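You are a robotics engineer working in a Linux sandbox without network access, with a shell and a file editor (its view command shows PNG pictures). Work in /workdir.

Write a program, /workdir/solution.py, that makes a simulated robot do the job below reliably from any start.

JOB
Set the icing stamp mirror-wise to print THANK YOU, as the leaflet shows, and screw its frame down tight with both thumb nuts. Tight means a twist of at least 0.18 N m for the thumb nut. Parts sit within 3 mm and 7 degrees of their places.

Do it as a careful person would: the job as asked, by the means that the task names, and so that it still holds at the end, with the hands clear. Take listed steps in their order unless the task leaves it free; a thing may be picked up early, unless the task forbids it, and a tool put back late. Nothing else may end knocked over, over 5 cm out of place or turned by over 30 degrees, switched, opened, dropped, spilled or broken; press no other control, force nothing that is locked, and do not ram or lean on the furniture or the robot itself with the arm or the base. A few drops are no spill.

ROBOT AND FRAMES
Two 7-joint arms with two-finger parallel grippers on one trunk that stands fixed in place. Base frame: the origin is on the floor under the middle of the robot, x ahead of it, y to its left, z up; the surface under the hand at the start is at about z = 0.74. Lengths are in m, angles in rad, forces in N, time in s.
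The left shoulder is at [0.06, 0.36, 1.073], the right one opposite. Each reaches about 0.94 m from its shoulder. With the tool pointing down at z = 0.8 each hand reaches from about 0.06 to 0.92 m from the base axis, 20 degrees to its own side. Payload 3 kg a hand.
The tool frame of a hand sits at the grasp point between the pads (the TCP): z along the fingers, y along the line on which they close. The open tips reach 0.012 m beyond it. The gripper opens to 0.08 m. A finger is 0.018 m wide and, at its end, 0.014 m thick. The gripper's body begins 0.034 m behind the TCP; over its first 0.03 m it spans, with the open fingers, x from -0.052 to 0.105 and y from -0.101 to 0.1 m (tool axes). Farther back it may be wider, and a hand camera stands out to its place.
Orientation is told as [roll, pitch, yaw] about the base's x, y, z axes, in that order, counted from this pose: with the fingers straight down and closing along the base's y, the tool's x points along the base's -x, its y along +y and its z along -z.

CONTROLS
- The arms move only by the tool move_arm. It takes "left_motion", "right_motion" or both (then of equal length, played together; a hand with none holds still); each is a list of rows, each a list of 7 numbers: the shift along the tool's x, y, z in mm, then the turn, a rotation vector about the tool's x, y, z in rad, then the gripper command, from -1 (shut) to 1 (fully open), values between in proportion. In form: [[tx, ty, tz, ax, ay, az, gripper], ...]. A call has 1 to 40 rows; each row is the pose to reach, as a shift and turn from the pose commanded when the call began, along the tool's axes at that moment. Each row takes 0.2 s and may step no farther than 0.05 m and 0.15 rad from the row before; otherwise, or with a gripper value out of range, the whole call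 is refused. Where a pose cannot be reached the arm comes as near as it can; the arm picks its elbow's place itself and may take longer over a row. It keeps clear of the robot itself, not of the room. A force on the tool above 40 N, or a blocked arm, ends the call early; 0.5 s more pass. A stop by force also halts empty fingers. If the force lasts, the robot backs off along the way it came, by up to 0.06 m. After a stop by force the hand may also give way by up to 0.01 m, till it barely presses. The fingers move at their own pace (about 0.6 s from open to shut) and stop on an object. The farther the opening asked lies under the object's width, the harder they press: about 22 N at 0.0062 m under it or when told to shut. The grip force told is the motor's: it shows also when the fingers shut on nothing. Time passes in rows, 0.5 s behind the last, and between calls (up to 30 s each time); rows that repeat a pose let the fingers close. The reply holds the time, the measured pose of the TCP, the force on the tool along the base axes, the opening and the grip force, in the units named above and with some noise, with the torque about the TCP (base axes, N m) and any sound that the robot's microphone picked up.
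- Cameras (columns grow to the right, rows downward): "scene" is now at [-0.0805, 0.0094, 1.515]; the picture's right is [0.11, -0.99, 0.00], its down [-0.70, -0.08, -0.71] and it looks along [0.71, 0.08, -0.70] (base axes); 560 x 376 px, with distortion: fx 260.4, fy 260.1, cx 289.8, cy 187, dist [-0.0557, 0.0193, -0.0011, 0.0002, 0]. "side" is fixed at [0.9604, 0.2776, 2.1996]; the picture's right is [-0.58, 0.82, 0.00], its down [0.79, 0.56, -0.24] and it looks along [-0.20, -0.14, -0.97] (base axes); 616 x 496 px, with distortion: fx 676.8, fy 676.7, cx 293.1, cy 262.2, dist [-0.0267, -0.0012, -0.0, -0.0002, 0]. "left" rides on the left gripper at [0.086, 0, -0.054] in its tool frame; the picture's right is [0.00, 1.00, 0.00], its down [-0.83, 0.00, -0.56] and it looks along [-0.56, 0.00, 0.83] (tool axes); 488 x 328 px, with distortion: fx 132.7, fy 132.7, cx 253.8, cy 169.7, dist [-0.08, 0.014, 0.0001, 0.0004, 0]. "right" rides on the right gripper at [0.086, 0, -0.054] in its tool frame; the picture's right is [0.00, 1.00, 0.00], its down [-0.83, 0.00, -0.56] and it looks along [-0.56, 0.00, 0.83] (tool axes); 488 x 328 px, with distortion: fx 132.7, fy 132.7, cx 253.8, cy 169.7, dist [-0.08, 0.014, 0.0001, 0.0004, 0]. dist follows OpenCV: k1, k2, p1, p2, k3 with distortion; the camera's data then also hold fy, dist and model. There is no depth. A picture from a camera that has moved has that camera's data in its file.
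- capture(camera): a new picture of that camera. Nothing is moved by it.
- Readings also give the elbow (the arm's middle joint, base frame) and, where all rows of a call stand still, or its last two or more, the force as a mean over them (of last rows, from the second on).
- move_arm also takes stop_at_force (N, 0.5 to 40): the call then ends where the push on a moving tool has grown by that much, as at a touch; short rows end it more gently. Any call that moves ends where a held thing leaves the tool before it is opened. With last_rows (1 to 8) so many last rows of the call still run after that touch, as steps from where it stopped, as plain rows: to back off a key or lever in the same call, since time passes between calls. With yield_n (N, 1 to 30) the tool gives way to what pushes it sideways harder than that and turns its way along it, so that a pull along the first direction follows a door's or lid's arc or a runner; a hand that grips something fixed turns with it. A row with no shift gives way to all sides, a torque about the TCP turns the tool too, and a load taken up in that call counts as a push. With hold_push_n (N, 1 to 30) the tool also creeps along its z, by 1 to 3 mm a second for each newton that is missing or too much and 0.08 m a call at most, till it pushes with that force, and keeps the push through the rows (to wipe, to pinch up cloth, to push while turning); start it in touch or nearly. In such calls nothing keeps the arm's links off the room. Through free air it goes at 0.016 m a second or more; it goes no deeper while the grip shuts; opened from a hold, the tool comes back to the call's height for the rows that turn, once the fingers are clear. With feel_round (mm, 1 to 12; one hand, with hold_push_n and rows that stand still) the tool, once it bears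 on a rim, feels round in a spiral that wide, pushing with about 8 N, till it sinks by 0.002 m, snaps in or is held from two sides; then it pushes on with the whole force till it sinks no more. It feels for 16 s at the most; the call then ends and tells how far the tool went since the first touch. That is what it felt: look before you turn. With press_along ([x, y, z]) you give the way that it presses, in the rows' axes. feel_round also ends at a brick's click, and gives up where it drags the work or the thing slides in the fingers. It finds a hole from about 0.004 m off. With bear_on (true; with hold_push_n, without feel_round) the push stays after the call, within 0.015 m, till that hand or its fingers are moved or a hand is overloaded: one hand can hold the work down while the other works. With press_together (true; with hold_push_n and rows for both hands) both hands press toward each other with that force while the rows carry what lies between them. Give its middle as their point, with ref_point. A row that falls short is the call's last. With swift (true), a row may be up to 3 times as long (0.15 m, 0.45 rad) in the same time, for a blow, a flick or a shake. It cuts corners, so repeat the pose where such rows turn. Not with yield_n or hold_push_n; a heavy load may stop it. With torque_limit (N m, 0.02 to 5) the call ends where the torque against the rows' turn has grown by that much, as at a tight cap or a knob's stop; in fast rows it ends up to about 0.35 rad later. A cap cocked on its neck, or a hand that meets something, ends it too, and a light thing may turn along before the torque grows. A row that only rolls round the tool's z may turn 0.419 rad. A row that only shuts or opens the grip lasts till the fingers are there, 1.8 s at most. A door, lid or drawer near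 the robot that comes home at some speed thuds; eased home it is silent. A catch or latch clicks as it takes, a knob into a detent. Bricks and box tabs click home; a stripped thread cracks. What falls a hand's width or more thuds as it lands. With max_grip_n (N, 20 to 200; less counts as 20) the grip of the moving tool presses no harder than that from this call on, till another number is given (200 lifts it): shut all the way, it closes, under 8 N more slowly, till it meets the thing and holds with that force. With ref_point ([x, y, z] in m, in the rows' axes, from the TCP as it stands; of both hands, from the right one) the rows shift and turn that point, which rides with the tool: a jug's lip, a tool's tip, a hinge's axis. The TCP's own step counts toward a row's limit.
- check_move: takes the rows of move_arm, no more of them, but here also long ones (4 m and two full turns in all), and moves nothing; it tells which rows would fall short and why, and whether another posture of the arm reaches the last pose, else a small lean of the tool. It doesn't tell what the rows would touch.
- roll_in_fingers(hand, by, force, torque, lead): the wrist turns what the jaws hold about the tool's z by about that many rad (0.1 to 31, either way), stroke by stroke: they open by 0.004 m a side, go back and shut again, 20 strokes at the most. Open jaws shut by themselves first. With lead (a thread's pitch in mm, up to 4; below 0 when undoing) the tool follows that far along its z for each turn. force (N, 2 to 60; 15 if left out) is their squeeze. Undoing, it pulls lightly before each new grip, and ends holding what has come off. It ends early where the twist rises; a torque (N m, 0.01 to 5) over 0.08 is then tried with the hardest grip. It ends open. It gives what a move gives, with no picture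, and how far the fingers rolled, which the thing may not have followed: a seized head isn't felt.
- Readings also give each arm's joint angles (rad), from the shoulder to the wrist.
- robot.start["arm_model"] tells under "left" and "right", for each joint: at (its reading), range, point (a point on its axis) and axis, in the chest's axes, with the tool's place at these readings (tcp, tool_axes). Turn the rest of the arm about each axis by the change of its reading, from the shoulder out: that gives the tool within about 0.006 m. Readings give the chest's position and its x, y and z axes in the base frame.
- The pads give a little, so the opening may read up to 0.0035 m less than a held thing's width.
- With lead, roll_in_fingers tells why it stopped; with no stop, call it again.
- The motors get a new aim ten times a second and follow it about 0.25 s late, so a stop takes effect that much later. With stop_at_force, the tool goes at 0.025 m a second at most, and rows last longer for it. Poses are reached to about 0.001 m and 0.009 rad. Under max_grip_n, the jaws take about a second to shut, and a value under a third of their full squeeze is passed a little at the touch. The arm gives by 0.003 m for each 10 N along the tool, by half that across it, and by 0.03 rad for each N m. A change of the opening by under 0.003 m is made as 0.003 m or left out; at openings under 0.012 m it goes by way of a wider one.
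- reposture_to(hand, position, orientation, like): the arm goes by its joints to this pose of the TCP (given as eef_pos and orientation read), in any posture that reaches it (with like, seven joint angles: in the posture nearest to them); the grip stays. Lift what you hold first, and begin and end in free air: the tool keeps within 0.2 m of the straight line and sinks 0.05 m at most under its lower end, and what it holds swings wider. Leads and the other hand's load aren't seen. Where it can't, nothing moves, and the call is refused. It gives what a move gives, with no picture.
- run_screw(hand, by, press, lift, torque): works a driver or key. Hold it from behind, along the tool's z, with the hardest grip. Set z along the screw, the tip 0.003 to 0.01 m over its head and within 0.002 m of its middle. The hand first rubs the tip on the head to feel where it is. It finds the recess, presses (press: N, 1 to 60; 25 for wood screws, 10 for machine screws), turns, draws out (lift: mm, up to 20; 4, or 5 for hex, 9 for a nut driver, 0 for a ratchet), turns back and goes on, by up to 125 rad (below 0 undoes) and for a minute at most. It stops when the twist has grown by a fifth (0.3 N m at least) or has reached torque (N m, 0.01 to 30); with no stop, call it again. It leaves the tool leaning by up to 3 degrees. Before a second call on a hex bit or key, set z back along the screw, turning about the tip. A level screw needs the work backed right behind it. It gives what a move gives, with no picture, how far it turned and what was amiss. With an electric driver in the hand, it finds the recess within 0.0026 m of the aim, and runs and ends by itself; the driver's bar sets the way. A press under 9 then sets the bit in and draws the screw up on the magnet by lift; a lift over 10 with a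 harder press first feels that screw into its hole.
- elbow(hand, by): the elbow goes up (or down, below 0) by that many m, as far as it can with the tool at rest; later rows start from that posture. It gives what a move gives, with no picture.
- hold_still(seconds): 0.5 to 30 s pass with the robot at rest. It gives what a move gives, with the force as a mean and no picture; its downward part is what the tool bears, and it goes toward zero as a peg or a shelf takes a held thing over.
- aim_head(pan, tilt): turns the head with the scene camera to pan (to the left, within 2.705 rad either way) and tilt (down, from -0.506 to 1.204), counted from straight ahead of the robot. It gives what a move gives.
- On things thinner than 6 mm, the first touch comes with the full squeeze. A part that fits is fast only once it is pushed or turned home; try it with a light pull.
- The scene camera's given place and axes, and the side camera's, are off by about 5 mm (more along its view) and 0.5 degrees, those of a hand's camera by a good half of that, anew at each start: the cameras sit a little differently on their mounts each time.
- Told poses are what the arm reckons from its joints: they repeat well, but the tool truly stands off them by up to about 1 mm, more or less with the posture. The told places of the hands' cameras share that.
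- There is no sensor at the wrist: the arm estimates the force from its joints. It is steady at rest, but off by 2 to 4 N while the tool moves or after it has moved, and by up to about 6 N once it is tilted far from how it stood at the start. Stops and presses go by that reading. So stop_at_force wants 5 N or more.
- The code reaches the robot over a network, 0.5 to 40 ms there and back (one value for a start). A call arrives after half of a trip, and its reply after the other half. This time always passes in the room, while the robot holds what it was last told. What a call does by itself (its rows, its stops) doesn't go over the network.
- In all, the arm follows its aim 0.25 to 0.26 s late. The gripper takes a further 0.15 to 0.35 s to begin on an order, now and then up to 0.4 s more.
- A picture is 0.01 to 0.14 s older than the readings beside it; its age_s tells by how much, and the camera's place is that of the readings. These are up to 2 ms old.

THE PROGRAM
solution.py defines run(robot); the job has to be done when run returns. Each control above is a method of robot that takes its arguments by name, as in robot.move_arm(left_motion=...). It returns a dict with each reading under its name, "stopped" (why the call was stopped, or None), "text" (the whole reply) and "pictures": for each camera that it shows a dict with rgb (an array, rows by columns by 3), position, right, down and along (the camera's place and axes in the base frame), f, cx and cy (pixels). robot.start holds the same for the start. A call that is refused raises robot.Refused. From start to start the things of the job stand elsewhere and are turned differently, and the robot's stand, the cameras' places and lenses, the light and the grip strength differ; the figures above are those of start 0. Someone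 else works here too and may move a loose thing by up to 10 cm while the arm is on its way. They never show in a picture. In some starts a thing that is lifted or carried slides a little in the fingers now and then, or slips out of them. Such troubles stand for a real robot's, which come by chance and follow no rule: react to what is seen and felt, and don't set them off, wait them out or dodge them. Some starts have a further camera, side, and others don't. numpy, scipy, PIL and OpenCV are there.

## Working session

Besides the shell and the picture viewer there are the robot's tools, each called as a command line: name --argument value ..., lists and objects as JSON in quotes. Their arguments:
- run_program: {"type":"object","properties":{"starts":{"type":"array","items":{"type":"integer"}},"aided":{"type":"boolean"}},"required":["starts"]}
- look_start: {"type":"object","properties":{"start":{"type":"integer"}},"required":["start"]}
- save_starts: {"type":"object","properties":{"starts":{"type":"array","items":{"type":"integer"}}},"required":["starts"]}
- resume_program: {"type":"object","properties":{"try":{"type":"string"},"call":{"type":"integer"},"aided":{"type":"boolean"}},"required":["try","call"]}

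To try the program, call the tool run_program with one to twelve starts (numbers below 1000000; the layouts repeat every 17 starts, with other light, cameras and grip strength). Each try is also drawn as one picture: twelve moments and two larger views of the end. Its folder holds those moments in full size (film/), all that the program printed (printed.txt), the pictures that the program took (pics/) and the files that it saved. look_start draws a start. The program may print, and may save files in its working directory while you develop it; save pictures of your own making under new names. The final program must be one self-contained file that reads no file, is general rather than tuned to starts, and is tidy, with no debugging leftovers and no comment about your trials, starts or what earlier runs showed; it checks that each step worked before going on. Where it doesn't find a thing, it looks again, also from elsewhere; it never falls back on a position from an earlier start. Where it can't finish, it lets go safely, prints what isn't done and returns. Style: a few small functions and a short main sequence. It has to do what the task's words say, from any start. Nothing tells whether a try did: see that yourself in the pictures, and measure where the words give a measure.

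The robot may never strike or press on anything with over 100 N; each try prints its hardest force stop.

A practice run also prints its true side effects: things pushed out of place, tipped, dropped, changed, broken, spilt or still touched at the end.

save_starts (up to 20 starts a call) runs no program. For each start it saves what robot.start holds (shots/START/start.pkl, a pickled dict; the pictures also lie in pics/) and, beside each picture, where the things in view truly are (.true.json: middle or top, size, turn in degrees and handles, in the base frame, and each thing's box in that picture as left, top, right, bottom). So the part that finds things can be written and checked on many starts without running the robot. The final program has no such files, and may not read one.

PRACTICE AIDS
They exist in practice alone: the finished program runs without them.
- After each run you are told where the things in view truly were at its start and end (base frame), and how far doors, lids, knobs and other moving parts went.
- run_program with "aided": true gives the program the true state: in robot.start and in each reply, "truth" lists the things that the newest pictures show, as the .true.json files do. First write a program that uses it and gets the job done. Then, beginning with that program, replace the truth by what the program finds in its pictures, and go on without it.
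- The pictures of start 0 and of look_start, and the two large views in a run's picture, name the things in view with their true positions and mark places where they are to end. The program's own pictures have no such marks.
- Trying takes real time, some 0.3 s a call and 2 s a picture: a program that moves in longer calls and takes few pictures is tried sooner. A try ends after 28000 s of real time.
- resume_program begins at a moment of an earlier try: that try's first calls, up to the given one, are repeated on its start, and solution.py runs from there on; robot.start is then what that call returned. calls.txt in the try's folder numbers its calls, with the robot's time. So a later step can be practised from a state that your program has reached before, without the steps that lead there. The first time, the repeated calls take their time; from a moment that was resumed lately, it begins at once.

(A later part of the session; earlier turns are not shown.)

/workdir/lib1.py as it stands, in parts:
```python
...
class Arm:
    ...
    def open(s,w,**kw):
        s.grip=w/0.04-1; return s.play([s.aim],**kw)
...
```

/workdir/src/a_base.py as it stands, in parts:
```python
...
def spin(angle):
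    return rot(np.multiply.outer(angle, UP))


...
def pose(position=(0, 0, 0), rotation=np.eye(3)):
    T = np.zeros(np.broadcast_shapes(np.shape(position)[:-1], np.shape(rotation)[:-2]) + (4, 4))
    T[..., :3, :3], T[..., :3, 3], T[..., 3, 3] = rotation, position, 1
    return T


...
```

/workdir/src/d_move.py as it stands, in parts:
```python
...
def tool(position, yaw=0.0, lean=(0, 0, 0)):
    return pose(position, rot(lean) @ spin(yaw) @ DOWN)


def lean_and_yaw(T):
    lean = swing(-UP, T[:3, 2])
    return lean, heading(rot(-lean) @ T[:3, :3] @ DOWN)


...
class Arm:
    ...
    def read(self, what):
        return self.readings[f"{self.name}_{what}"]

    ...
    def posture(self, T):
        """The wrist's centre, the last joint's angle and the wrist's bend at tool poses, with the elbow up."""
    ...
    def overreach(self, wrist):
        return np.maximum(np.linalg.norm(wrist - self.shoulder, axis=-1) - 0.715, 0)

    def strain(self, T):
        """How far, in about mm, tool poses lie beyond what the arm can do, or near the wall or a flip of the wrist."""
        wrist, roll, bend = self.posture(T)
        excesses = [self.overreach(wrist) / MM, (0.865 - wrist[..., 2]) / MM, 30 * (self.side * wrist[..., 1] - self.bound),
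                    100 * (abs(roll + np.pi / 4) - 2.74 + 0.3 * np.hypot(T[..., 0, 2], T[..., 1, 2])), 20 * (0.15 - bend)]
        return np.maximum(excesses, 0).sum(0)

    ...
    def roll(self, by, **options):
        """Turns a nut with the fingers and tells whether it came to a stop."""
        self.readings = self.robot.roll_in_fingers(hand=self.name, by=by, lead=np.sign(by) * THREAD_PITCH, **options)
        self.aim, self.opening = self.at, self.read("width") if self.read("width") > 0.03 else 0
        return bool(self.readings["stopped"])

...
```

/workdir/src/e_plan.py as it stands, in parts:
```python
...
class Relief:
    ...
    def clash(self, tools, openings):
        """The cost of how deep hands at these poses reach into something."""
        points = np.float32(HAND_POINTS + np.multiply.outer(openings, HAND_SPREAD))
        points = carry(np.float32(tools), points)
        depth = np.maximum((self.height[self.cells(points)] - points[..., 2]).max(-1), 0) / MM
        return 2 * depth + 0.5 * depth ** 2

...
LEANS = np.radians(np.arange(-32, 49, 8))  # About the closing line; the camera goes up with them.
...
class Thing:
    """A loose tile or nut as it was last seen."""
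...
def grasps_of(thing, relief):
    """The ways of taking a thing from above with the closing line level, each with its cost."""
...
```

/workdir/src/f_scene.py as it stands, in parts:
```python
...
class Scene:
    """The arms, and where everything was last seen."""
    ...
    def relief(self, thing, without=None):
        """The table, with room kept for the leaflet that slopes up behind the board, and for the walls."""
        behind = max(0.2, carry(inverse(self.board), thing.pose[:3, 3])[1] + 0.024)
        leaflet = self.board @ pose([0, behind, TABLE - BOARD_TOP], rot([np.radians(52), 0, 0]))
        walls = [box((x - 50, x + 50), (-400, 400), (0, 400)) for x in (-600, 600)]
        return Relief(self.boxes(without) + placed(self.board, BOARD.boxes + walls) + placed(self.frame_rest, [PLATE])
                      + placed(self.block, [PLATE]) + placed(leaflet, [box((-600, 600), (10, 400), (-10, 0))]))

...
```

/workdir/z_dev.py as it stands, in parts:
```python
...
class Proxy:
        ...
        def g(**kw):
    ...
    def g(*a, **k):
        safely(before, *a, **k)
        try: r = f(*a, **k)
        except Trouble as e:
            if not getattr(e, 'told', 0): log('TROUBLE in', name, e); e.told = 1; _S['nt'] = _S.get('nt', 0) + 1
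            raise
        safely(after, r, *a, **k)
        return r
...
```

View /workdir/runs/032_start43/film.png

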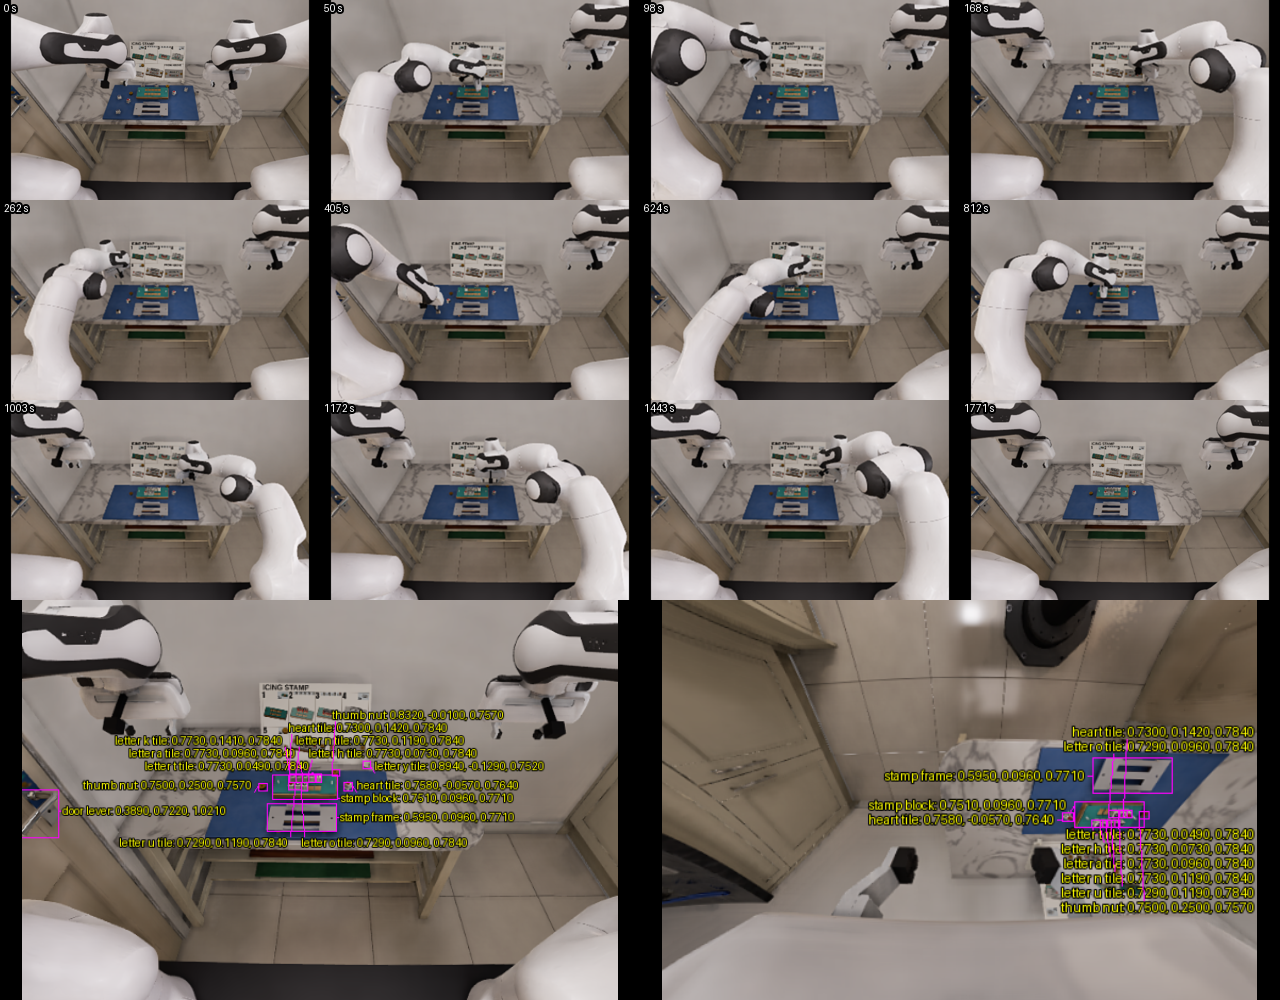

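```bash
cd /workdir; cat rv.py | head -50; cat > off.py <<'E'
"""offline scene from a state pickle"""
import pickle, sys, types, glob
src=''.join(open(f).read() for f in sorted(glob.glob('/workdir/src/*.py')))
exec(compile(src,'src','exec'))
np.set_printoptions(suppress=True, linewidth=220, precision=2)
class R:
    Refused=RuntimeError
    start=pickle.load(open('/workdir/shots/0/start.pkl','rb'))
def load(path):
    d=pickle.load(open(path,'rb')); s=Scene(R())
    for k in ('board','block','frame','frame_rest','fitted','framed'): setattr(s,k,d[k])
    s.loose=[Thing(*t) for t in d['loose']]
    for a in s.arms: a.bound=a.side*s.board[1,3]+0.38
    return s
def ftool(T):
    l,y=lean_and_yaw(T); return '(%.1f %.1f %.1f yaw %.1f lean %.0f side %.0f)'%(*(T[:3,3]*1e3),np.degrees(y),np.degrees(l@spin(y)[:,1]),np.degrees(l@spin(y)[:,0]))
E
cat > t15.py <<'E'
from off import *
s=load('runs/032_start43/state_667.pkl')
t=[t for t in s.loose if t.kind=='tile'][0]; print(t.pose)
rel=s.relief(t); g=grasps_of(t,rel); arm=s.arms[1]
st=arm.strain(g.tool); P=arm.posture(g.tool); cl=rel.clash(g.tool,g.opening)
tot=g.cost+10*st
for k in np.argsort(tot)[:8]: print(ftool(g.tool[k]),'cost %.1f clash %.1f strain %.1f over %.1f wz %.3f roll %.2f bend %.2f'%(g.cost[k],cl[k],st[k],arm.overreach(P.wrist[k])*1e3,P.wrist[k][2],P.roll[k],P.bend[k]),g.width[k])
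print(len(tot), g.cost.min())
for lean in LEANS:
  for yaw in (0,np.pi):
    T=tool([.895,-.13,.757],yaw+0.2,lean*spin(yaw+0.2)[:,1]); P=arm.posture(T); print(ftool(T),'over %.1f wz %.3f roll %.2f bend %.2f'%(arm.overreach(P.wrist)*1e3,P.wrist[2],P.roll,P.bend), rel.clash(T[None],np.array([.034])))
E
OMP_NUM_THREADS=1 python t15.py; grep -v "locate" runs/032_start0/log.txt | grep -B8 -A3 UNTANGLE | cut -c1-200; grep -E "true \(|STATE (screw|tight)" runs/032_start28/log.txt | cut -c1-70
```

```text
import glob,pickle,time,sys
for f in sorted(glob.glob('/workdir/src/[a-z]_*.py')): exec(compile(open(f).read(),f,'exec'))
from tools import save,grid,up
np.set_printoptions(suppress=True,linewidth=200,precision=2)
def load_views(run):
    out=[]
    for d in pickle.load(open(sorted(glob.glob(f'/workdir/runs/{run}*/views.pkl'))[0],'rb')):
        v=View.__new__(View);v.__dict__.update(d);v.rgb=np.float32(cv2.imdecode(d['rgb'],1));v.blinds=[Box(*b) for b in d['blinds']];out.append(v)
    return out
def draw(v,shape,T,p=None,r=36,k=4):
    im=up(v.rgb,k).clip(0,255).astype(np.uint8).copy()
    for e in shape.parts if shape else ():
        px,n,l,s=outline(v,e,T);l=l*~hidden(v.pose[:3,3],carry(T,e.points),v.blinds)
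        for q,nn,ss in zip(px[l>0],n[l>0],s[l>0]):
            a=(q+0.5+0.5j)*k-0.5-0.5j;b=a+nn*k*ss
            cv2.line(im,(int(a.real*16),int(a.imag*16)),(int(b.real*16),int(b.imag*16)),(0,255,0),1,cv2.LINE_AA,4)
            cv2.circle(im,(int(a.real*16),int(a.imag*16)),16,(255,0,0),-1,cv2.LINE_AA,4)
    if r is None: return im
    u=v.project(np.array(T[:3,3] if p is None else p));x,y=int(np.clip(u.real,0,488)),int(np.clip(u.imag,0,328))
    return np.pad(im,((r*k,r*k),(r*k,r*k),(0,0)))[y*k:(y+2*r)*k,x*k:(x+2*r)*k].copy()
[[ 1.    0.    0.    0.89]
 [ 0.    1.    0.   -0.11]
 [ 0.    0.    1.    0.76]
 [ 0.    0.    0.    1.  ]]
(884.0 -107.6 769.3 yaw 157.5 lean 40 side -0) cost 14.2 clash 5.1 strain 0.0 over 0.0 wz 0.913 roll -1.84 bend 0.37 0.02
(885.6 -108.2 771.4 yaw 157.5 lean 48 side -0) cost 14.8 clash 5.5 strain 0.0 over 0.0 wz 0.905 roll -1.65 bend 0.22 0.02
(882.5 -106.9 767.7 yaw 157.5 lean 48 side -0) cost 15.3 clash 6.2 strain 0.0 over 0.0 wz 0.902 roll -1.63 bend 0.21 0.02
(885.6 -108.2 771.4 yaw 157.5 lean 48 side -0) cost 26.9 clash 17.1 strain 0.0 over 0.0 wz 0.905 roll -1.65 bend 0.22 0.02
(887.5 -109.0 772.5 yaw 157.5 lean 40 side -0) cost 27.8 clash 18.0 strain 0.0 over 0.0 wz 0.915 roll -1.86 bend 0.39 0.02
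(882.5 -106.9 767.7 yaw 157.5 lean 48 side -0) cost 27.9 clash 18.2 strain 0.0 over 0.0 wz 0.902 roll -1.63 bend 0.21 0.02
(880.5 -106.1 766.0 yaw 157.5 lean 40 side -0) cost 28.0 clash 3.7 strain 0.0 over 0.0 wz 0.911 roll -1.82 bend 0.36 0.02
(884.0 -107.6 769.3 yaw 157.5 lean 40 side -0) cost 28.7 clash 19.0 strain 0.0 over 0.0 wz 0.913 roll -1.84 bend 0.37 0.02
400 14.169978087545129
(895.0 -130.0 757.0 yaw 11.5 lean -32 side 0) over 0.0 wz 0.886 roll 0.15 bend 0.36 [534.78]
(895.0 -130.0 757.0 yaw -168.5 lean -32 side -0) over 190.7 wz 0.979 roll -3.08 bend 0.97 [8444.45]
(895.0 -130.0 757.0 yaw 11.5 lean -24 side 0) over 5.2 wz 0.910 roll 0.10 bend 0.66 [522.9]
(895.0 -130.0 757.0 yaw -168.5 lean -24 side -0) over 159.4 wz 0.982 roll -3.08 bend 0.99 [6462.52]
(895.0 -130.0 757.0 yaw 11.5 lean -16 side 0) over 23.1 wz 0.932 roll 0.09 bend 0.78 [501.78]
(895.0 -130.0 757.0 yaw -168.5 lean -16 side -0) over 128.5 wz 0.980 roll -3.08 bend 1.00 [4563.37]
(895.0 -130.0 757.0 yaw 11.5 lean -8 side 0) over 45.2 wz 0.950 roll 0.08 bend 0.87 [452.25]
(895.0 -130.0 757.0 yaw -168.5 lean -8 side -0) over 98.6 wz 0.974 roll -3.08 bend 0.98 [2872.98]
(895.0 -130.0 757.0 yaw 11.5 lean 0 side 0) over 70.6 wz 0.964 roll 0.07 bend 0.94 [436.08]
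(895.0 -130.0 757.0 yaw -168.5 lean 0 side 0) over 70.6 wz 0.964 roll -3.07 bend 0.94 [1398.43]
(895.0 -130.0 757.0 yaw 11.5 lean 8 side 0) over 98.6 wz 0.974 roll 0.06 bend 0.98 [472.39]
(895.0 -130.0 757.0 yaw -168.5 lean 8 side -0) over 45.2 wz 0.950 roll -3.07 bend 0.87 [452.25]
(895.0 -130.0 757.0 yaw 11.5 lean 16 side 0) over 128.5 wz 0.980 roll 0.06 bend 1.00 [501.78]
(895.0 -130.0 757.0 yaw -168.5 lean 16 side -0) over 23.1 wz 0.932 roll -3.06 bend 0.78 [501.78]
(895.0 -130.0 757.0 yaw 11.5 lean 24 side 0) over 159.4 wz 0.982 roll 0.06 bend 0.99 [859.74]
(895.0 -130.0 757.0 yaw -168.5 lean 24 side -0) over 5.2 wz 0.910 roll -3.04 bend 0.66 [522.9]
(895.0 -130.0 757.0 yaw 11.5 lean 32 side 0) over 190.7 wz 0.979 roll 0.06 bend 0.97 [1400.83]
(895.0 -130.0 757.0 yaw -168.5 lean 32 side -0) over 0.0 wz 0.886 roll -2.99 bend 0.36 [534.78]
(895.0 -130.0 757.0 yaw 11.5 lean 40 side 0) over 221.8 wz 0.972 roll 0.06 bend 0.93 [2038.47]
(895.0 -130.0 757.0 yaw -168.5 lean 40 side -0) over 0.0 wz 0.860 roll -2.95 bend 0.14 [536.87]
(895.0 -130.0 757.0 yaw 11.5 lean 48 side 0) over 252.1 wz 0.961 roll 0.06 bend 0.87 [3269.68]
(895.0 -130.0 757.0 yaw -168.5 lean 48 side -0) over 0.0 wz 0.830 roll -3.12 bend -0.06 [529.06]
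[669 961s]    true (748.4 78.5 776.6 yaw -89.0 tilt 0.0) [(91.0, [0.749, 0.077, 0.771]), (148.0, [0.748, 0.171, 0.791]), (-97.0, [0.577, -0.07, 0.757])]
[675 970s]    true (749.6 77.0 776.6 yaw -89.5 tilt 0.0) [(91.0, [0.75, 0.077, 0.771]), (148.0, [0.749, 0.171, 0.791]), (-97.0, [0.577, -0.07, 0.757])]
[679 973s]    true (750.3 77.0 776.6 yaw -89.4 tilt 0.0) [(91.0, [0.75, 0.077, 0.771]), (148.0, [0.749, 0.171, 0.791]), (-97.0, [0.577, -0.07, 0.757])]
[682 1044s]     roll_in_fingers ['fingers rolled: 19.722', 'strokes: 7']
[682 1044s]  roll False (747.8 171.4 793.6 yaw 129.4 lean -0) 0.0415 [0.04, -0.23, -0.01] [[0.718, -0.0163, 0.7915], [1.0, 2.1, 11.8], [-0.007, -0.004, 1.587]]
[685 1052s]    true (749.6 77.1 776.6 yaw -89.2 tilt 0.0) [(91.0, [0.749, 0.077, 0.771]), (98.0, [0.748, 0.171, 0.788]), (-97.0, [0.577, -0.07, 0.757])]
[688 1122s]     roll_in_fingers ['fingers rolled: 18.431', 'strokes: 8', 'stopped: the twist at the wrist rose to the torque asked for']
[688 1122s]  roll True (748.3 173.3 796.1 yaw -110.1 lean -1) 0.0408 [0.06, -0.15, 0.05] [[0.7183, -0.0159, 0.7917], [0.6, 2.2, 11.6], [-0.007, -0.004, 1.587]]
[690 1125s] UNTANGLE right [0.288, 0.323, 0.047, 1.977, -0.016, 0.834, -0.649]
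[692 1128s]  untangled [0.134, -0.204, 0.094, 2.349, 0.023, 0.995, 0.215] (519.4 -251.4 1052.5 yaw 0.0 lean 0)
[692 1128s] TROUBLE in travel the right hand did not get to its place: a joint was at its end
[692 1128s] let_go left False
[773 1134s] STATE screw_onleft
[776 1138s]    true (769.6 88.6 776.6 yaw -91.6 tilt 0.0) [(-91.0, [0.
[798 1170s]    true (769.5 88.3 776.6 yaw -91.7 tilt 0.0) [(-91.0, [0.
[807 1178s]    true (769.6 88.1 776.6 yaw -91.7 tilt 0.0) [(-91.0, [0.
[814 1190s]    true (769.3 88.6 776.6 yaw -91.4 tilt 0.0) [(-91.0, [0.
[820 1198s]    true (769.7 87.8 776.6 yaw -91.6 tilt 0.0) [(-91.0, [0.
[823 1202s]    true (770.1 87.9 776.6 yaw -91.6 tilt 0.0) [(-91.0, [0.
[831 1281s]    true (769.7 88.4 776.6 yaw -91.3 tilt 0.0) [(-91.0, [0.
[836 1352s]    true (769.1 87.5 776.6 yaw -90.7 tilt 0.0) [(-91.0, [0.
[851 1389s]    true (769.3 88.1 776.6 yaw -91.2 tilt 0.0) [(-91.0, [0.
[851 1389s] STATE screw_onright
[857 1402s]    true (769.1 88.9 776.6 yaw -91.0 tilt 0.0) [(-91.0, [0.
[898 1468s]    true (769.4 88.5 776.6 yaw -91.1 tilt 0.0) [(-91.0, [0.
[905 1474s]    true (769.5 88.2 776.6 yaw -91.0 tilt 0.0) [(-91.0, [0.
[915 1490s]    true (768.3 88.0 776.6 yaw -91.6 tilt 0.0) [(-91.0, [0.
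[921 1500s]    true (770.0 88.5 776.6 yaw -91.4 tilt 0.0) [(-91.0, [0.
[924 1503s]    true (770.3 89.3 776.6 yaw -91.2 tilt 0.0) [(-91.0, [0.
[932 1590s]    true (770.4 89.5 776.6 yaw -91.4 tilt 0.0) [(-91.0, [0.
[937 1660s]    true (770.4 89.0 776.6 yaw -91.2 tilt 0.0) [(-91.0, [0.
[953 1736s]    true (769.7 88.2 776.6 yaw -91.2 tilt 0.0) [(-91.0, [0.
[953 1736s] STATE tightenleft
[956 1740s]    true (769.7 88.4 776.6 yaw -91.2 tilt 0.0) [(-91.0, [0.
[962 1749s]    true (770.7 87.9 776.6 yaw -91.1 tilt 0.0) [(-91.0, [0.
[966 1753s]    true (770.9 87.9 776.6 yaw -91.0 tilt 0.0) [(-91.0, [0.
[975 1766s]    true (773.3 86.9 776.6 yaw -92.1 tilt 0.0) [(-92.0, [0.
[981 1772s]    true (773.9 86.5 776.6 yaw -92.4 tilt 0.0) [(-92.0, [0.
[987 1780s]    true (774.3 86.3 776.6 yaw -92.7 tilt 0.0) [(-93.0, [0.
[993 1791s]    true (776.1 85.4 776.6 yaw -93.6 tilt 0.0) [(-93.0, [0.
[999 1801s]    true (777.6 84.6 776.6 yaw -94.5 tilt 0.0) [(-94.0, [0.
[1005 1812s]    true (779.1 84.0 776.6 yaw -95.4 tilt 0.0) [(-95.0, [0
[1011 1823s]    true (780.5 83.2 776.6 yaw -96.3 tilt 0.0) [(-96.0, [0
[1017 1831s]    true (781.9 82.4 776.6 yaw -96.9 tilt 0.0) [(-97.0, [0
[1022 1838s]    true (783.1 81.8 776.6 yaw -97.8 tilt 0.0) [(-98.0, [0
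[1030 1850s]    true (784.0 81.2 776.6 yaw -98.5 tilt 0.0) [(-98.0, [0
[1045 1868s]    true (785.8 80.7 776.6 yaw -99.8 tilt 0.0) [(-100.0, [
[1045 1868s] STATE tightenright
[1048 1873s]    true (784.7 80.5 776.6 yaw -100.1 tilt 0.0) [(-100.0, 
[1055 1883s]    true (786.8 80.7 776.6 yaw -99.8 tilt 0.0) [(-100.0, [
[1058 1886s]    true (786.4 81.1 776.6 yaw -99.9 tilt 0.0) [(-100.0, [
[1066 1894s]    true (786.4 81.2 776.6 yaw -100.0 tilt 0.0) [(-100.0, 
[1071 1899s]    true (786.5 81.3 776.6 yaw -100.0 tilt 0.0) [(-100.0, 
[1078 1905s]    true (786.3 81.5 776.6 yaw -100.1 tilt 0.0) [(-100.0, 
[1083 1917s]    true (784.7 81.4 776.6 yaw -101.0 tilt 0.0) [(-101.0, 
[1088 1928s]    true (784.1 81.6 776.6 yaw -101.3 tilt 0.0) [(-101.0, 
[1093 1933s]    true (783.5 81.6 776.6 yaw -101.5 tilt 0.0) [(-101.0, 
[1101 1947s]    true (782.5 81.9 776.6 yaw -102.3 tilt 0.0) [(-102.0, 
[1108 1958s]    true (782.4 81.7 776.6 yaw -102.3 tilt 0.0) [(-102.0, 
[1121 1973s]    true (782.7 81.6 776.6 yaw -102.3 tilt 0.0) [(-102.0, 
```

```bash
cd /workdir; grep -E "loose|noticed|examine" runs/032_start43/log.txt | head -12 | cut -c1-420; cat > t15.py <<'E'
from off import *
s=load('runs/032_start43/state_667.pkl')
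print([(t.kind,round(t.merit,2),(t.pose[:3,3]*1e3).round()) for t in s.loose])
t=max([t for t in s.loose if t.kind=='tile'],key=lambda t:t.merit); print(t.pose)
for clean in (0,1):
  if clean: s.loose=[o for o in s.loose if o.merit>0.3]
  rel=s.relief(t); g=grasps_of(t,rel); arm=s.arms[1]
  st=arm.strain(g.tool); P=arm.posture(g.tool); cl=rel.clash(g.tool,g.opening)
  tot=g.cost+10*st
  for k in np.argsort(tot)[:5]: print(ftool(g.tool[k]),'cost %.1f clash %.1f strain %.1f over %.1f wz %.3f roll %.2f bend %.2f'%(g.cost[k],cl[k],st[k],arm.overreach(P.wrist[k])*1e3,P.wrist[k][2],P.roll[k],P.bend[k]),g.width[k])
  print(len(tot), g.cost.min())
E
OMP_NUM_THREADS=1 python t15.py
```

```text
[106 136s] loose H:0.80(832,71) nut:0.87(833,-10) A:1.07(796,-146) tile:0.47(707,324) T:0.60(839,175) nut:0.85(750,250) U:0.90(769,-228) heart:1.17(759,-57) heart:1.07(671,255) tile:0.44(881,345) tile:0.20(576,305) tile:0.13(907,-140) tile:0.10(894,-112) tile:0.08(529,-200) tile:0.07(921,-161) tile:0.06(535,410) tile:0.05(922,10) tile:0.04(481,-206)
[128 200s] examine left tile -> K 1.06 (707.0 323.7 762.0 yaw -154.3 tilt 0.0) TRUE letter k tile d=[-0.   1.3  2. ] yaw -154.0 tilt 0
[166 256s] examine left tile -> tile 0.58 (878.9 345.3 750.6 yaw -109.8 tilt 174.4) TRUE letter n tile d=[ 4.1 -0.3  0.4] yaw -111.0 tilt 102
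[194 306s] examine left tile -> tile 0.87 (638.8 343.9 766.2 yaw -45.2 tilt 177.5) TRUE letter n tile d=[ 1.2  0.1 -2.2] yaw -45.0 tilt 180
[231 369s] examine left tile -> tile 0.68 (634.2 341.1 764.0 yaw -67.7 tilt 102.0) TRUE letter n tile d=[-1.2 -0.1 -1. ] yaw 112.0 tilt 102
[261 418s] examine left tile -> tile 0.70 (635.6 341.9 763.9 yaw -179.5 tilt 101.6) TRUE letter n tile d=[ 0.4 -0.9 -0.9] yaw 180.0 tilt 102
[297 482s] examine left tile -> N 0.95 (640.9 339.7 762.0 yaw 66.7 tilt 0.0) TRUE letter n tile d=[0.1 0.3 2. ] yaw 67.0 tilt 0
[327 526s] examine right A -> A 1.18 (796.7 -146.2 762.0 yaw -114.8 tilt 0.0) TRUE letter a tile d=[-0.7  0.2  2. ] yaw -114.0 tilt 0
[359 578s] examine left A -> A 1.16 (575.3 -65.5 762.0 yaw -44.7 tilt 0.0) TRUE letter a tile d=[0.7 0.5 2. ] yaw -45.0 tilt 0
[385 615s] examine left A -> A 1.14 (771.4 95.1 781.4 yaw -90.2 tilt 0.0) TRUE letter a tile d=[0.6 0.9 2.6] yaw -90.0 tilt 0
[393 626s] examine left H -> H 1.08 (830.5 70.9 762.0 yaw 42.3 tilt 0.0) TRUE letter h tile d=[0.5 0.1 2. ] yaw -138.0 tilt 0
[420 672s] examine left H -> H 1.08 (636.9 344.2 762.0 yaw -68.8 tilt 0.0) TRUE letter h tile d=[1.1 0.8 2. ] yaw 111.0 tilt 0
[('nut', np.float64(0.87), array([833., -10., 758.])), ('nut', np.float64(0.85), array([750., 250., 758.])), ('heart', np.float64(1.17), array([759., -57., 762.])), ('tile', 0.1, array([ 894., -112.,  757.])), ('tile', 0.08, array([ 529., -200.,  757.])), ('tile', 0.07, array([ 921., -161.,  757.])), ('tile', 0.06, array([535., 410., 757.])), ('tile', 0.05, array([922.,  10., 757.])), ('tile', 0.04, array([ 481., -206.,  757.])), ('tile', np.float64(0.71), array([ 895., -130.,  754.]))]
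[[-0.93  0.16 -0.32  0.9 ]
 [ 0.09  0.97  0.23 -0.13]
 [ 0.35  0.19 -0.92  0.75]
 [ 0.    0.    0.    1.  ]]
(889.0 -131.7 768.4 yaw -167.1 lean 24 side -0) cost 204.1 clash 179.4 strain 0.0 over 0.0 wz 0.922 roll -3.07 bend 0.56 0.02
(889.0 -131.7 768.4 yaw 12.9 lean -24 side 0) cost 204.1 clash 179.4 strain 0.0 over 0.0 wz 0.922 roll 0.07 bend 0.56 0.02
(889.0 -131.7 768.4 yaw 12.9 lean -24 side 0) cost 204.7 clash 179.4 strain 0.0 over 0.0 wz 0.922 roll 0.07 bend 0.56 0.02
(889.0 -131.7 768.4 yaw -167.1 lean 24 side -0) cost 204.7 clash 179.4 strain 0.0 over 0.0 wz 0.922 roll -3.07 bend 0.56 0.02
(889.0 -131.7 768.4 yaw -167.1 lean 24 side -0) cost 205.2 clash 179.4 strain 0.0 over 0.0 wz 0.922 roll -3.07 bend 0.56 0.02
274 149.8948547807213
(893.3 -129.9 757.2 yaw 170.4 lean 32 side -0) cost 18.7 clash 0.1 strain 0.0 over 0.0 wz 0.900 roll -2.34 bend 0.44 0.02
(891.7 -129.6 759.7 yaw 170.4 lean 32 side -0) cost 18.9 clash 0.0 strain 0.0 over 0.0 wz 0.903 roll -2.33 bend 0.43 0.02
(890.9 -129.5 759.2 yaw 170.4 lean 40 side -0) cost 19.1 clash 0.0 strain 0.0 over 0.0 wz 0.888 roll -2.13 bend 0.23 0.02
(896.6 -130.5 760.1 yaw 170.4 lean 40 side -0) cost 19.4 clash 0.0 strain 0.0 over 0.0 wz 0.887 roll -2.16 bend 0.26 0.02
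(894.7 -130.1 762.4 yaw 170.4 lean 40 side -0) cost 19.4 clash 0.0 strain 0.0 over 0.0 wz 0.890 roll -2.14 bend 0.25 0.02
934 17.70121270487096
```

```bash
cd /workdir; for s in 30 33; do grep -v ELBOW runs/032_start$s/log.txt | grep -B17 -A4 "did not go into" | grep -v "move_arm" | cut -c1-150; echo ----; done; grep -v ELBOW runs/032_start30/log.txt | grep -A9 "left the tool" | grep -E "TROUBLE|examine" | cut -c1-170;  grep -v ELBOW runs/032_start31/log.txt | grep -A12 "left the tool" | grep -E "TROUBLE|examine" | cut -c1-170
```

```text
[400 584s] overview (698.0 99.5 752.0 yaw -89.4 tilt 0.0) (757.7 100.6 776.6 yaw -88.9 tilt 0.0) (603.0 99.0 767.0 yaw -89.3 tilt 0.0)
[400 584s] STATE bring U
[409 597s] examine left U -> U 1.16 (600.4 -79.1 762.0 yaw 41.7 tilt 0.0) TRUE letter u tile d=[-0.4  0.1  2. ] yaw 42.0 tilt 0
[409 597s]  take left (600.4 -79.1 772.0 yaw 41.7 lean 0) open 39 cost 2.7
[419 618s]  held [0.06 0.   9.9 ] width 0.0191 38.0
[424 626s]   in hand letter u tile [0.48 0.11 7.7 ] yaw -89.0 tilt 0 w 0.0191
[424 626s]   locate BLOCK 1 0.61 moved [ 0.87 -0.6   0.  ] -0.58
[425 628s]   go True (736.4 122.8 799.9 yaw -89.4 lean 0) err [-0.49  0.94  1.1 ] F [0.7, -1.2, 1.1]
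[430 631s]   go True (736.4 122.8 791.4 yaw -89.4 lean 0) err [0.11 0.24 3.8 ] F [-1.2, 0.7, 8.4]
[431 632s]   go True (736.4 124.1 799.9 yaw -89.4 lean 0) err [-0.58  0.54 -0.3 ] F [1.1, 0.1, 1.3]
[436 636s]   go True (736.4 124.1 791.4 yaw -89.4 lean 0) err [ 0.02 -0.96  4.1 ] F [-1.2, -0.6, 8.2]
[437 637s]   go True (736.4 121.5 799.9 yaw -89.4 lean 0) err [-0.71 -0.86 -0.1 ] F [0.2, -0.4, 0.8]
[442 640s]   go True (736.4 121.5 791.4 yaw -89.4 lean 0) err [0.89 0.24 3.9 ] F [-2.2, 0.9, 9.1]
[443 641s]   go True (737.7 122.8 799.9 yaw -89.4 lean 0) err [ 0.71  0.23 -0.5 ] F [0.1, -0.5, 1.7]
[447 644s]   go True (737.7 122.8 791.4 yaw -89.4 lean 0) err [ 0.21 -0.07  4.1 ] F [-2.0, 0.2, 9.2]
[448 645s]   go True (735.1 122.7 799.9 yaw -89.4 lean 0) err [-0.79 -0.35 -0.2 ] F [0.4, -0.3, 0.7]
[453 649s]   go True (735.1 122.7 791.4 yaw -89.4 lean 0) err [ 0.21 -0.05  3.8 ] F [-2.4, 1.0, 8.4]
[453 649s] TROUBLE in fit the U did not go into its place
[453 649s]  regrasp cost 14.7 left (588.0 341.9 771.9 yaw -90.0 lean 0)
[456 656s]   go False (588.0 341.9 772.4 yaw -90.0 lean 0) err [-0.1  -0.04  3.1 ] F [0.0, 0.8, 2.7]
[458 658s] let_go left False
--
[626 899s]  held [0.61 0.   9.9 ] width 0.0191 38.0
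[632 907s]   in hand letter y tile [ 0.28 -0.48 10.3 ] yaw -89.0 tilt 0 w 0.0191
[632 907s]   locate BLOCK 1 0.60 moved [-0.05 -0.21  0.  ] -0.03
[633 909s]   go True (736.6 75.8 799.9 yaw -88.9 lean 0) err [-1.23 -0.09 -0.4 ] F [0.4, -0.3, 2.2]
[636 911s]   go True (736.6 75.8 791.4 yaw -88.9 lean 0) err [ 0.07 -0.09  3.3 ] F [-1.7, 0.7, 8.5]
[637 912s]   go True (736.6 77.1 799.9 yaw -88.9 lean 0) err [-0.    0.01  0.1 ] F [1.2, -0.5, 0.8]
[639 914s]   go False (736.6 77.1 791.4 yaw -88.9 lean 0) err [ 0.2  -0.49  3.1 ] F [1.3, -0.1, 2.2]
[640 915s]   go True (736.7 74.5 799.9 yaw -88.9 lean 0) err [-0.75  0.61 -0.4 ] F [-0.1, -0.3, 2.3]
[643 917s]   go False (736.7 74.5 791.4 yaw -88.9 lean 0) err [0.55 0.31 3.3 ] F [0.5, 0.1, 3.6]
[644 918s]   go True (737.9 75.8 799.9 yaw -88.9 lean 0) err [-0.13 -0.41 -1.  ] F [1.1, 0.4, 1.6]
[649 922s]   go False (737.9 75.8 791.4 yaw -88.9 lean 0) err [-0.03 -0.31  3.3 ] F [0.4, 0.4, 2.7]
[650 922s]   go True (735.3 75.8 799.9 yaw -88.9 lean 0) err [ 0.17  0.54 -1.1 ] F [0.1, 0.8, 2.3]
[653 925s]   go False (735.3 75.8 791.4 yaw -88.9 lean 0) err [ 1.27 -0.36  3.1 ] F [-0.3, 0.7, 2.5]
[653 925s] TROUBLE in fit the Y did not go into its place
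[653 925s]  regrasp cost 14.7 left (588.2 341.4 771.9 yaw -67.5 lean 0)
[656 932s]   go False (588.2 341.4 772.4 yaw -67.5 lean 0) err [-0.13  0.77  2.2 ] F [0.0, -0.7, 1.4]
[658 934s] let_go left False
----
[706 1040s]  take right (589.5 -287.5 772.0 yaw -101.5 lean 0) open 39 cost 3.6
[716 1060s]  held [ 0.27  0.   10.5 ] width 0.0191 43.0
[722 1069s]   in hand heart tile [-3.17  0.13  8.81] yaw -91.0 tilt 0 w 0.0191
[722 1069s]   locate BLOCK 1 0.58 moved [0.99 0.8  0.  ] -0.27
[723 1071s]   go True (722.4 -96.0 800.5 yaw 88.2 lean -0) err [-0.21 -0.7   0.4 ] F [0.0, -0.9, 1.0]
[728 1075s]   go False (722.4 -96.0 792.0 yaw 88.2 lean -0) err [ 0.49 -0.1   4.8 ] F [-1.4, -2.2, 4.1]
[729 1076s]   go True (722.4 -97.3 800.5 yaw 88.2 lean -0) err [-0.97  0.5  -0.6 ] F [-1.4, -0.7, 1.0]
[734 1080s]   go True (722.4 -97.3 792.0 yaw 88.2 lean -0) err [0.73 0.8  4.5 ] F [-1.4, -2.0, 11.0]
[735 1080s]   go True (722.5 -94.7 800.5 yaw 88.2 lean -0) err [-0.35  0.2  -0.6 ] F [0.3, -3.1, 0.7]
[740 1084s]   go False (722.5 -94.7 792.0 yaw 88.2 lean -0) err [-0.45 -0.3   5.  ] F [-0.9, -0.5, 2.9]
[741 1085s]   go True (721.1 -96.0 800.5 yaw 88.2 lean -0) err [-0.11  1.06 -0.8 ] F [-1.0, -0.8, 1.9]
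[745 1088s]   go True (721.1 -96.0 792.0 yaw 88.2 lean -0) err [ 0.89 -0.04  4.7 ] F [-2.0, -1.8, 10.7]
[746 1089s]   go True (723.7 -96.0 800.5 yaw 88.2 lean -0) err [ 0.39  0.34 -0.4 ] F [-1.2, -1.4, 0.8]
[751 1093s]   go False (723.7 -96.0 792.0 yaw 88.2 lean -0) err [ 0.19 -0.06  4.9 ] F [-2.6, -1.7, 1.2]
[751 1093s] TROUBLE in fit the heart did not go into its place
[751 1093s]  regrasp cost 15.7 right (588.3 -294.0 772.5 yaw 0.0 lean 0)
[756 1102s]   go True (588.3 -294.0 773.0 yaw 0.0 lean 0) err [-0.37  0.6   0.4 ] F [0.1, -1.2, 2.4]
[758 1104s] let_go right False
[758 1104s] let_go left False
----
[201 307s] TROUBLE in travel the right hand did not get to its place: stopped in row 9 (right hand): the held thing left the tool; the commanded pose is now the measured 
[222 337s] examine left A -> A 1.17 (590.7 -66.0 762.0 yaw 86.8 tilt 0.0) TRUE letter a tile d=[ 0.3 -0.   2. ] yaw 86.0 tilt 0
[391 571s] TROUBLE in travel the right hand did not get to its place: stopped in row 9 (right hand): the held thing left the tool; the commanded pose is now the measured 
[409 597s] examine left U -> U 1.16 (600.4 -79.1 762.0 yaw 41.7 tilt 0.0) TRUE letter u tile d=[-0.4  0.1  2. ] yaw 42.0 tilt 0
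[201 311s] TROUBLE in travel the left hand did not get to its place: stopped in row 4 (left hand): the held thing left the tool; the commanded pose is now the measured on
[220 341s] examine left N -> tile 0.69 (651.5 280.7 762.0 yaw -160.6 tilt 0.0) TRUE letter n tile d=[ 0.5 -0.7  2. ] yaw -160.0 tilt 0
[229 359s] TROUBLE in travel the left hand did not get to its place: stopped in row 6 (left hand): the held thing left the tool; the commanded pose is now the measured on
[253 398s] examine left tile -> N 1.04 (618.1 302.1 762.0 yaw -82.4 tilt 0.0) TRUE letter n tile d=[-0.1 -0.1  2. ] yaw -82.0 tilt 0
```

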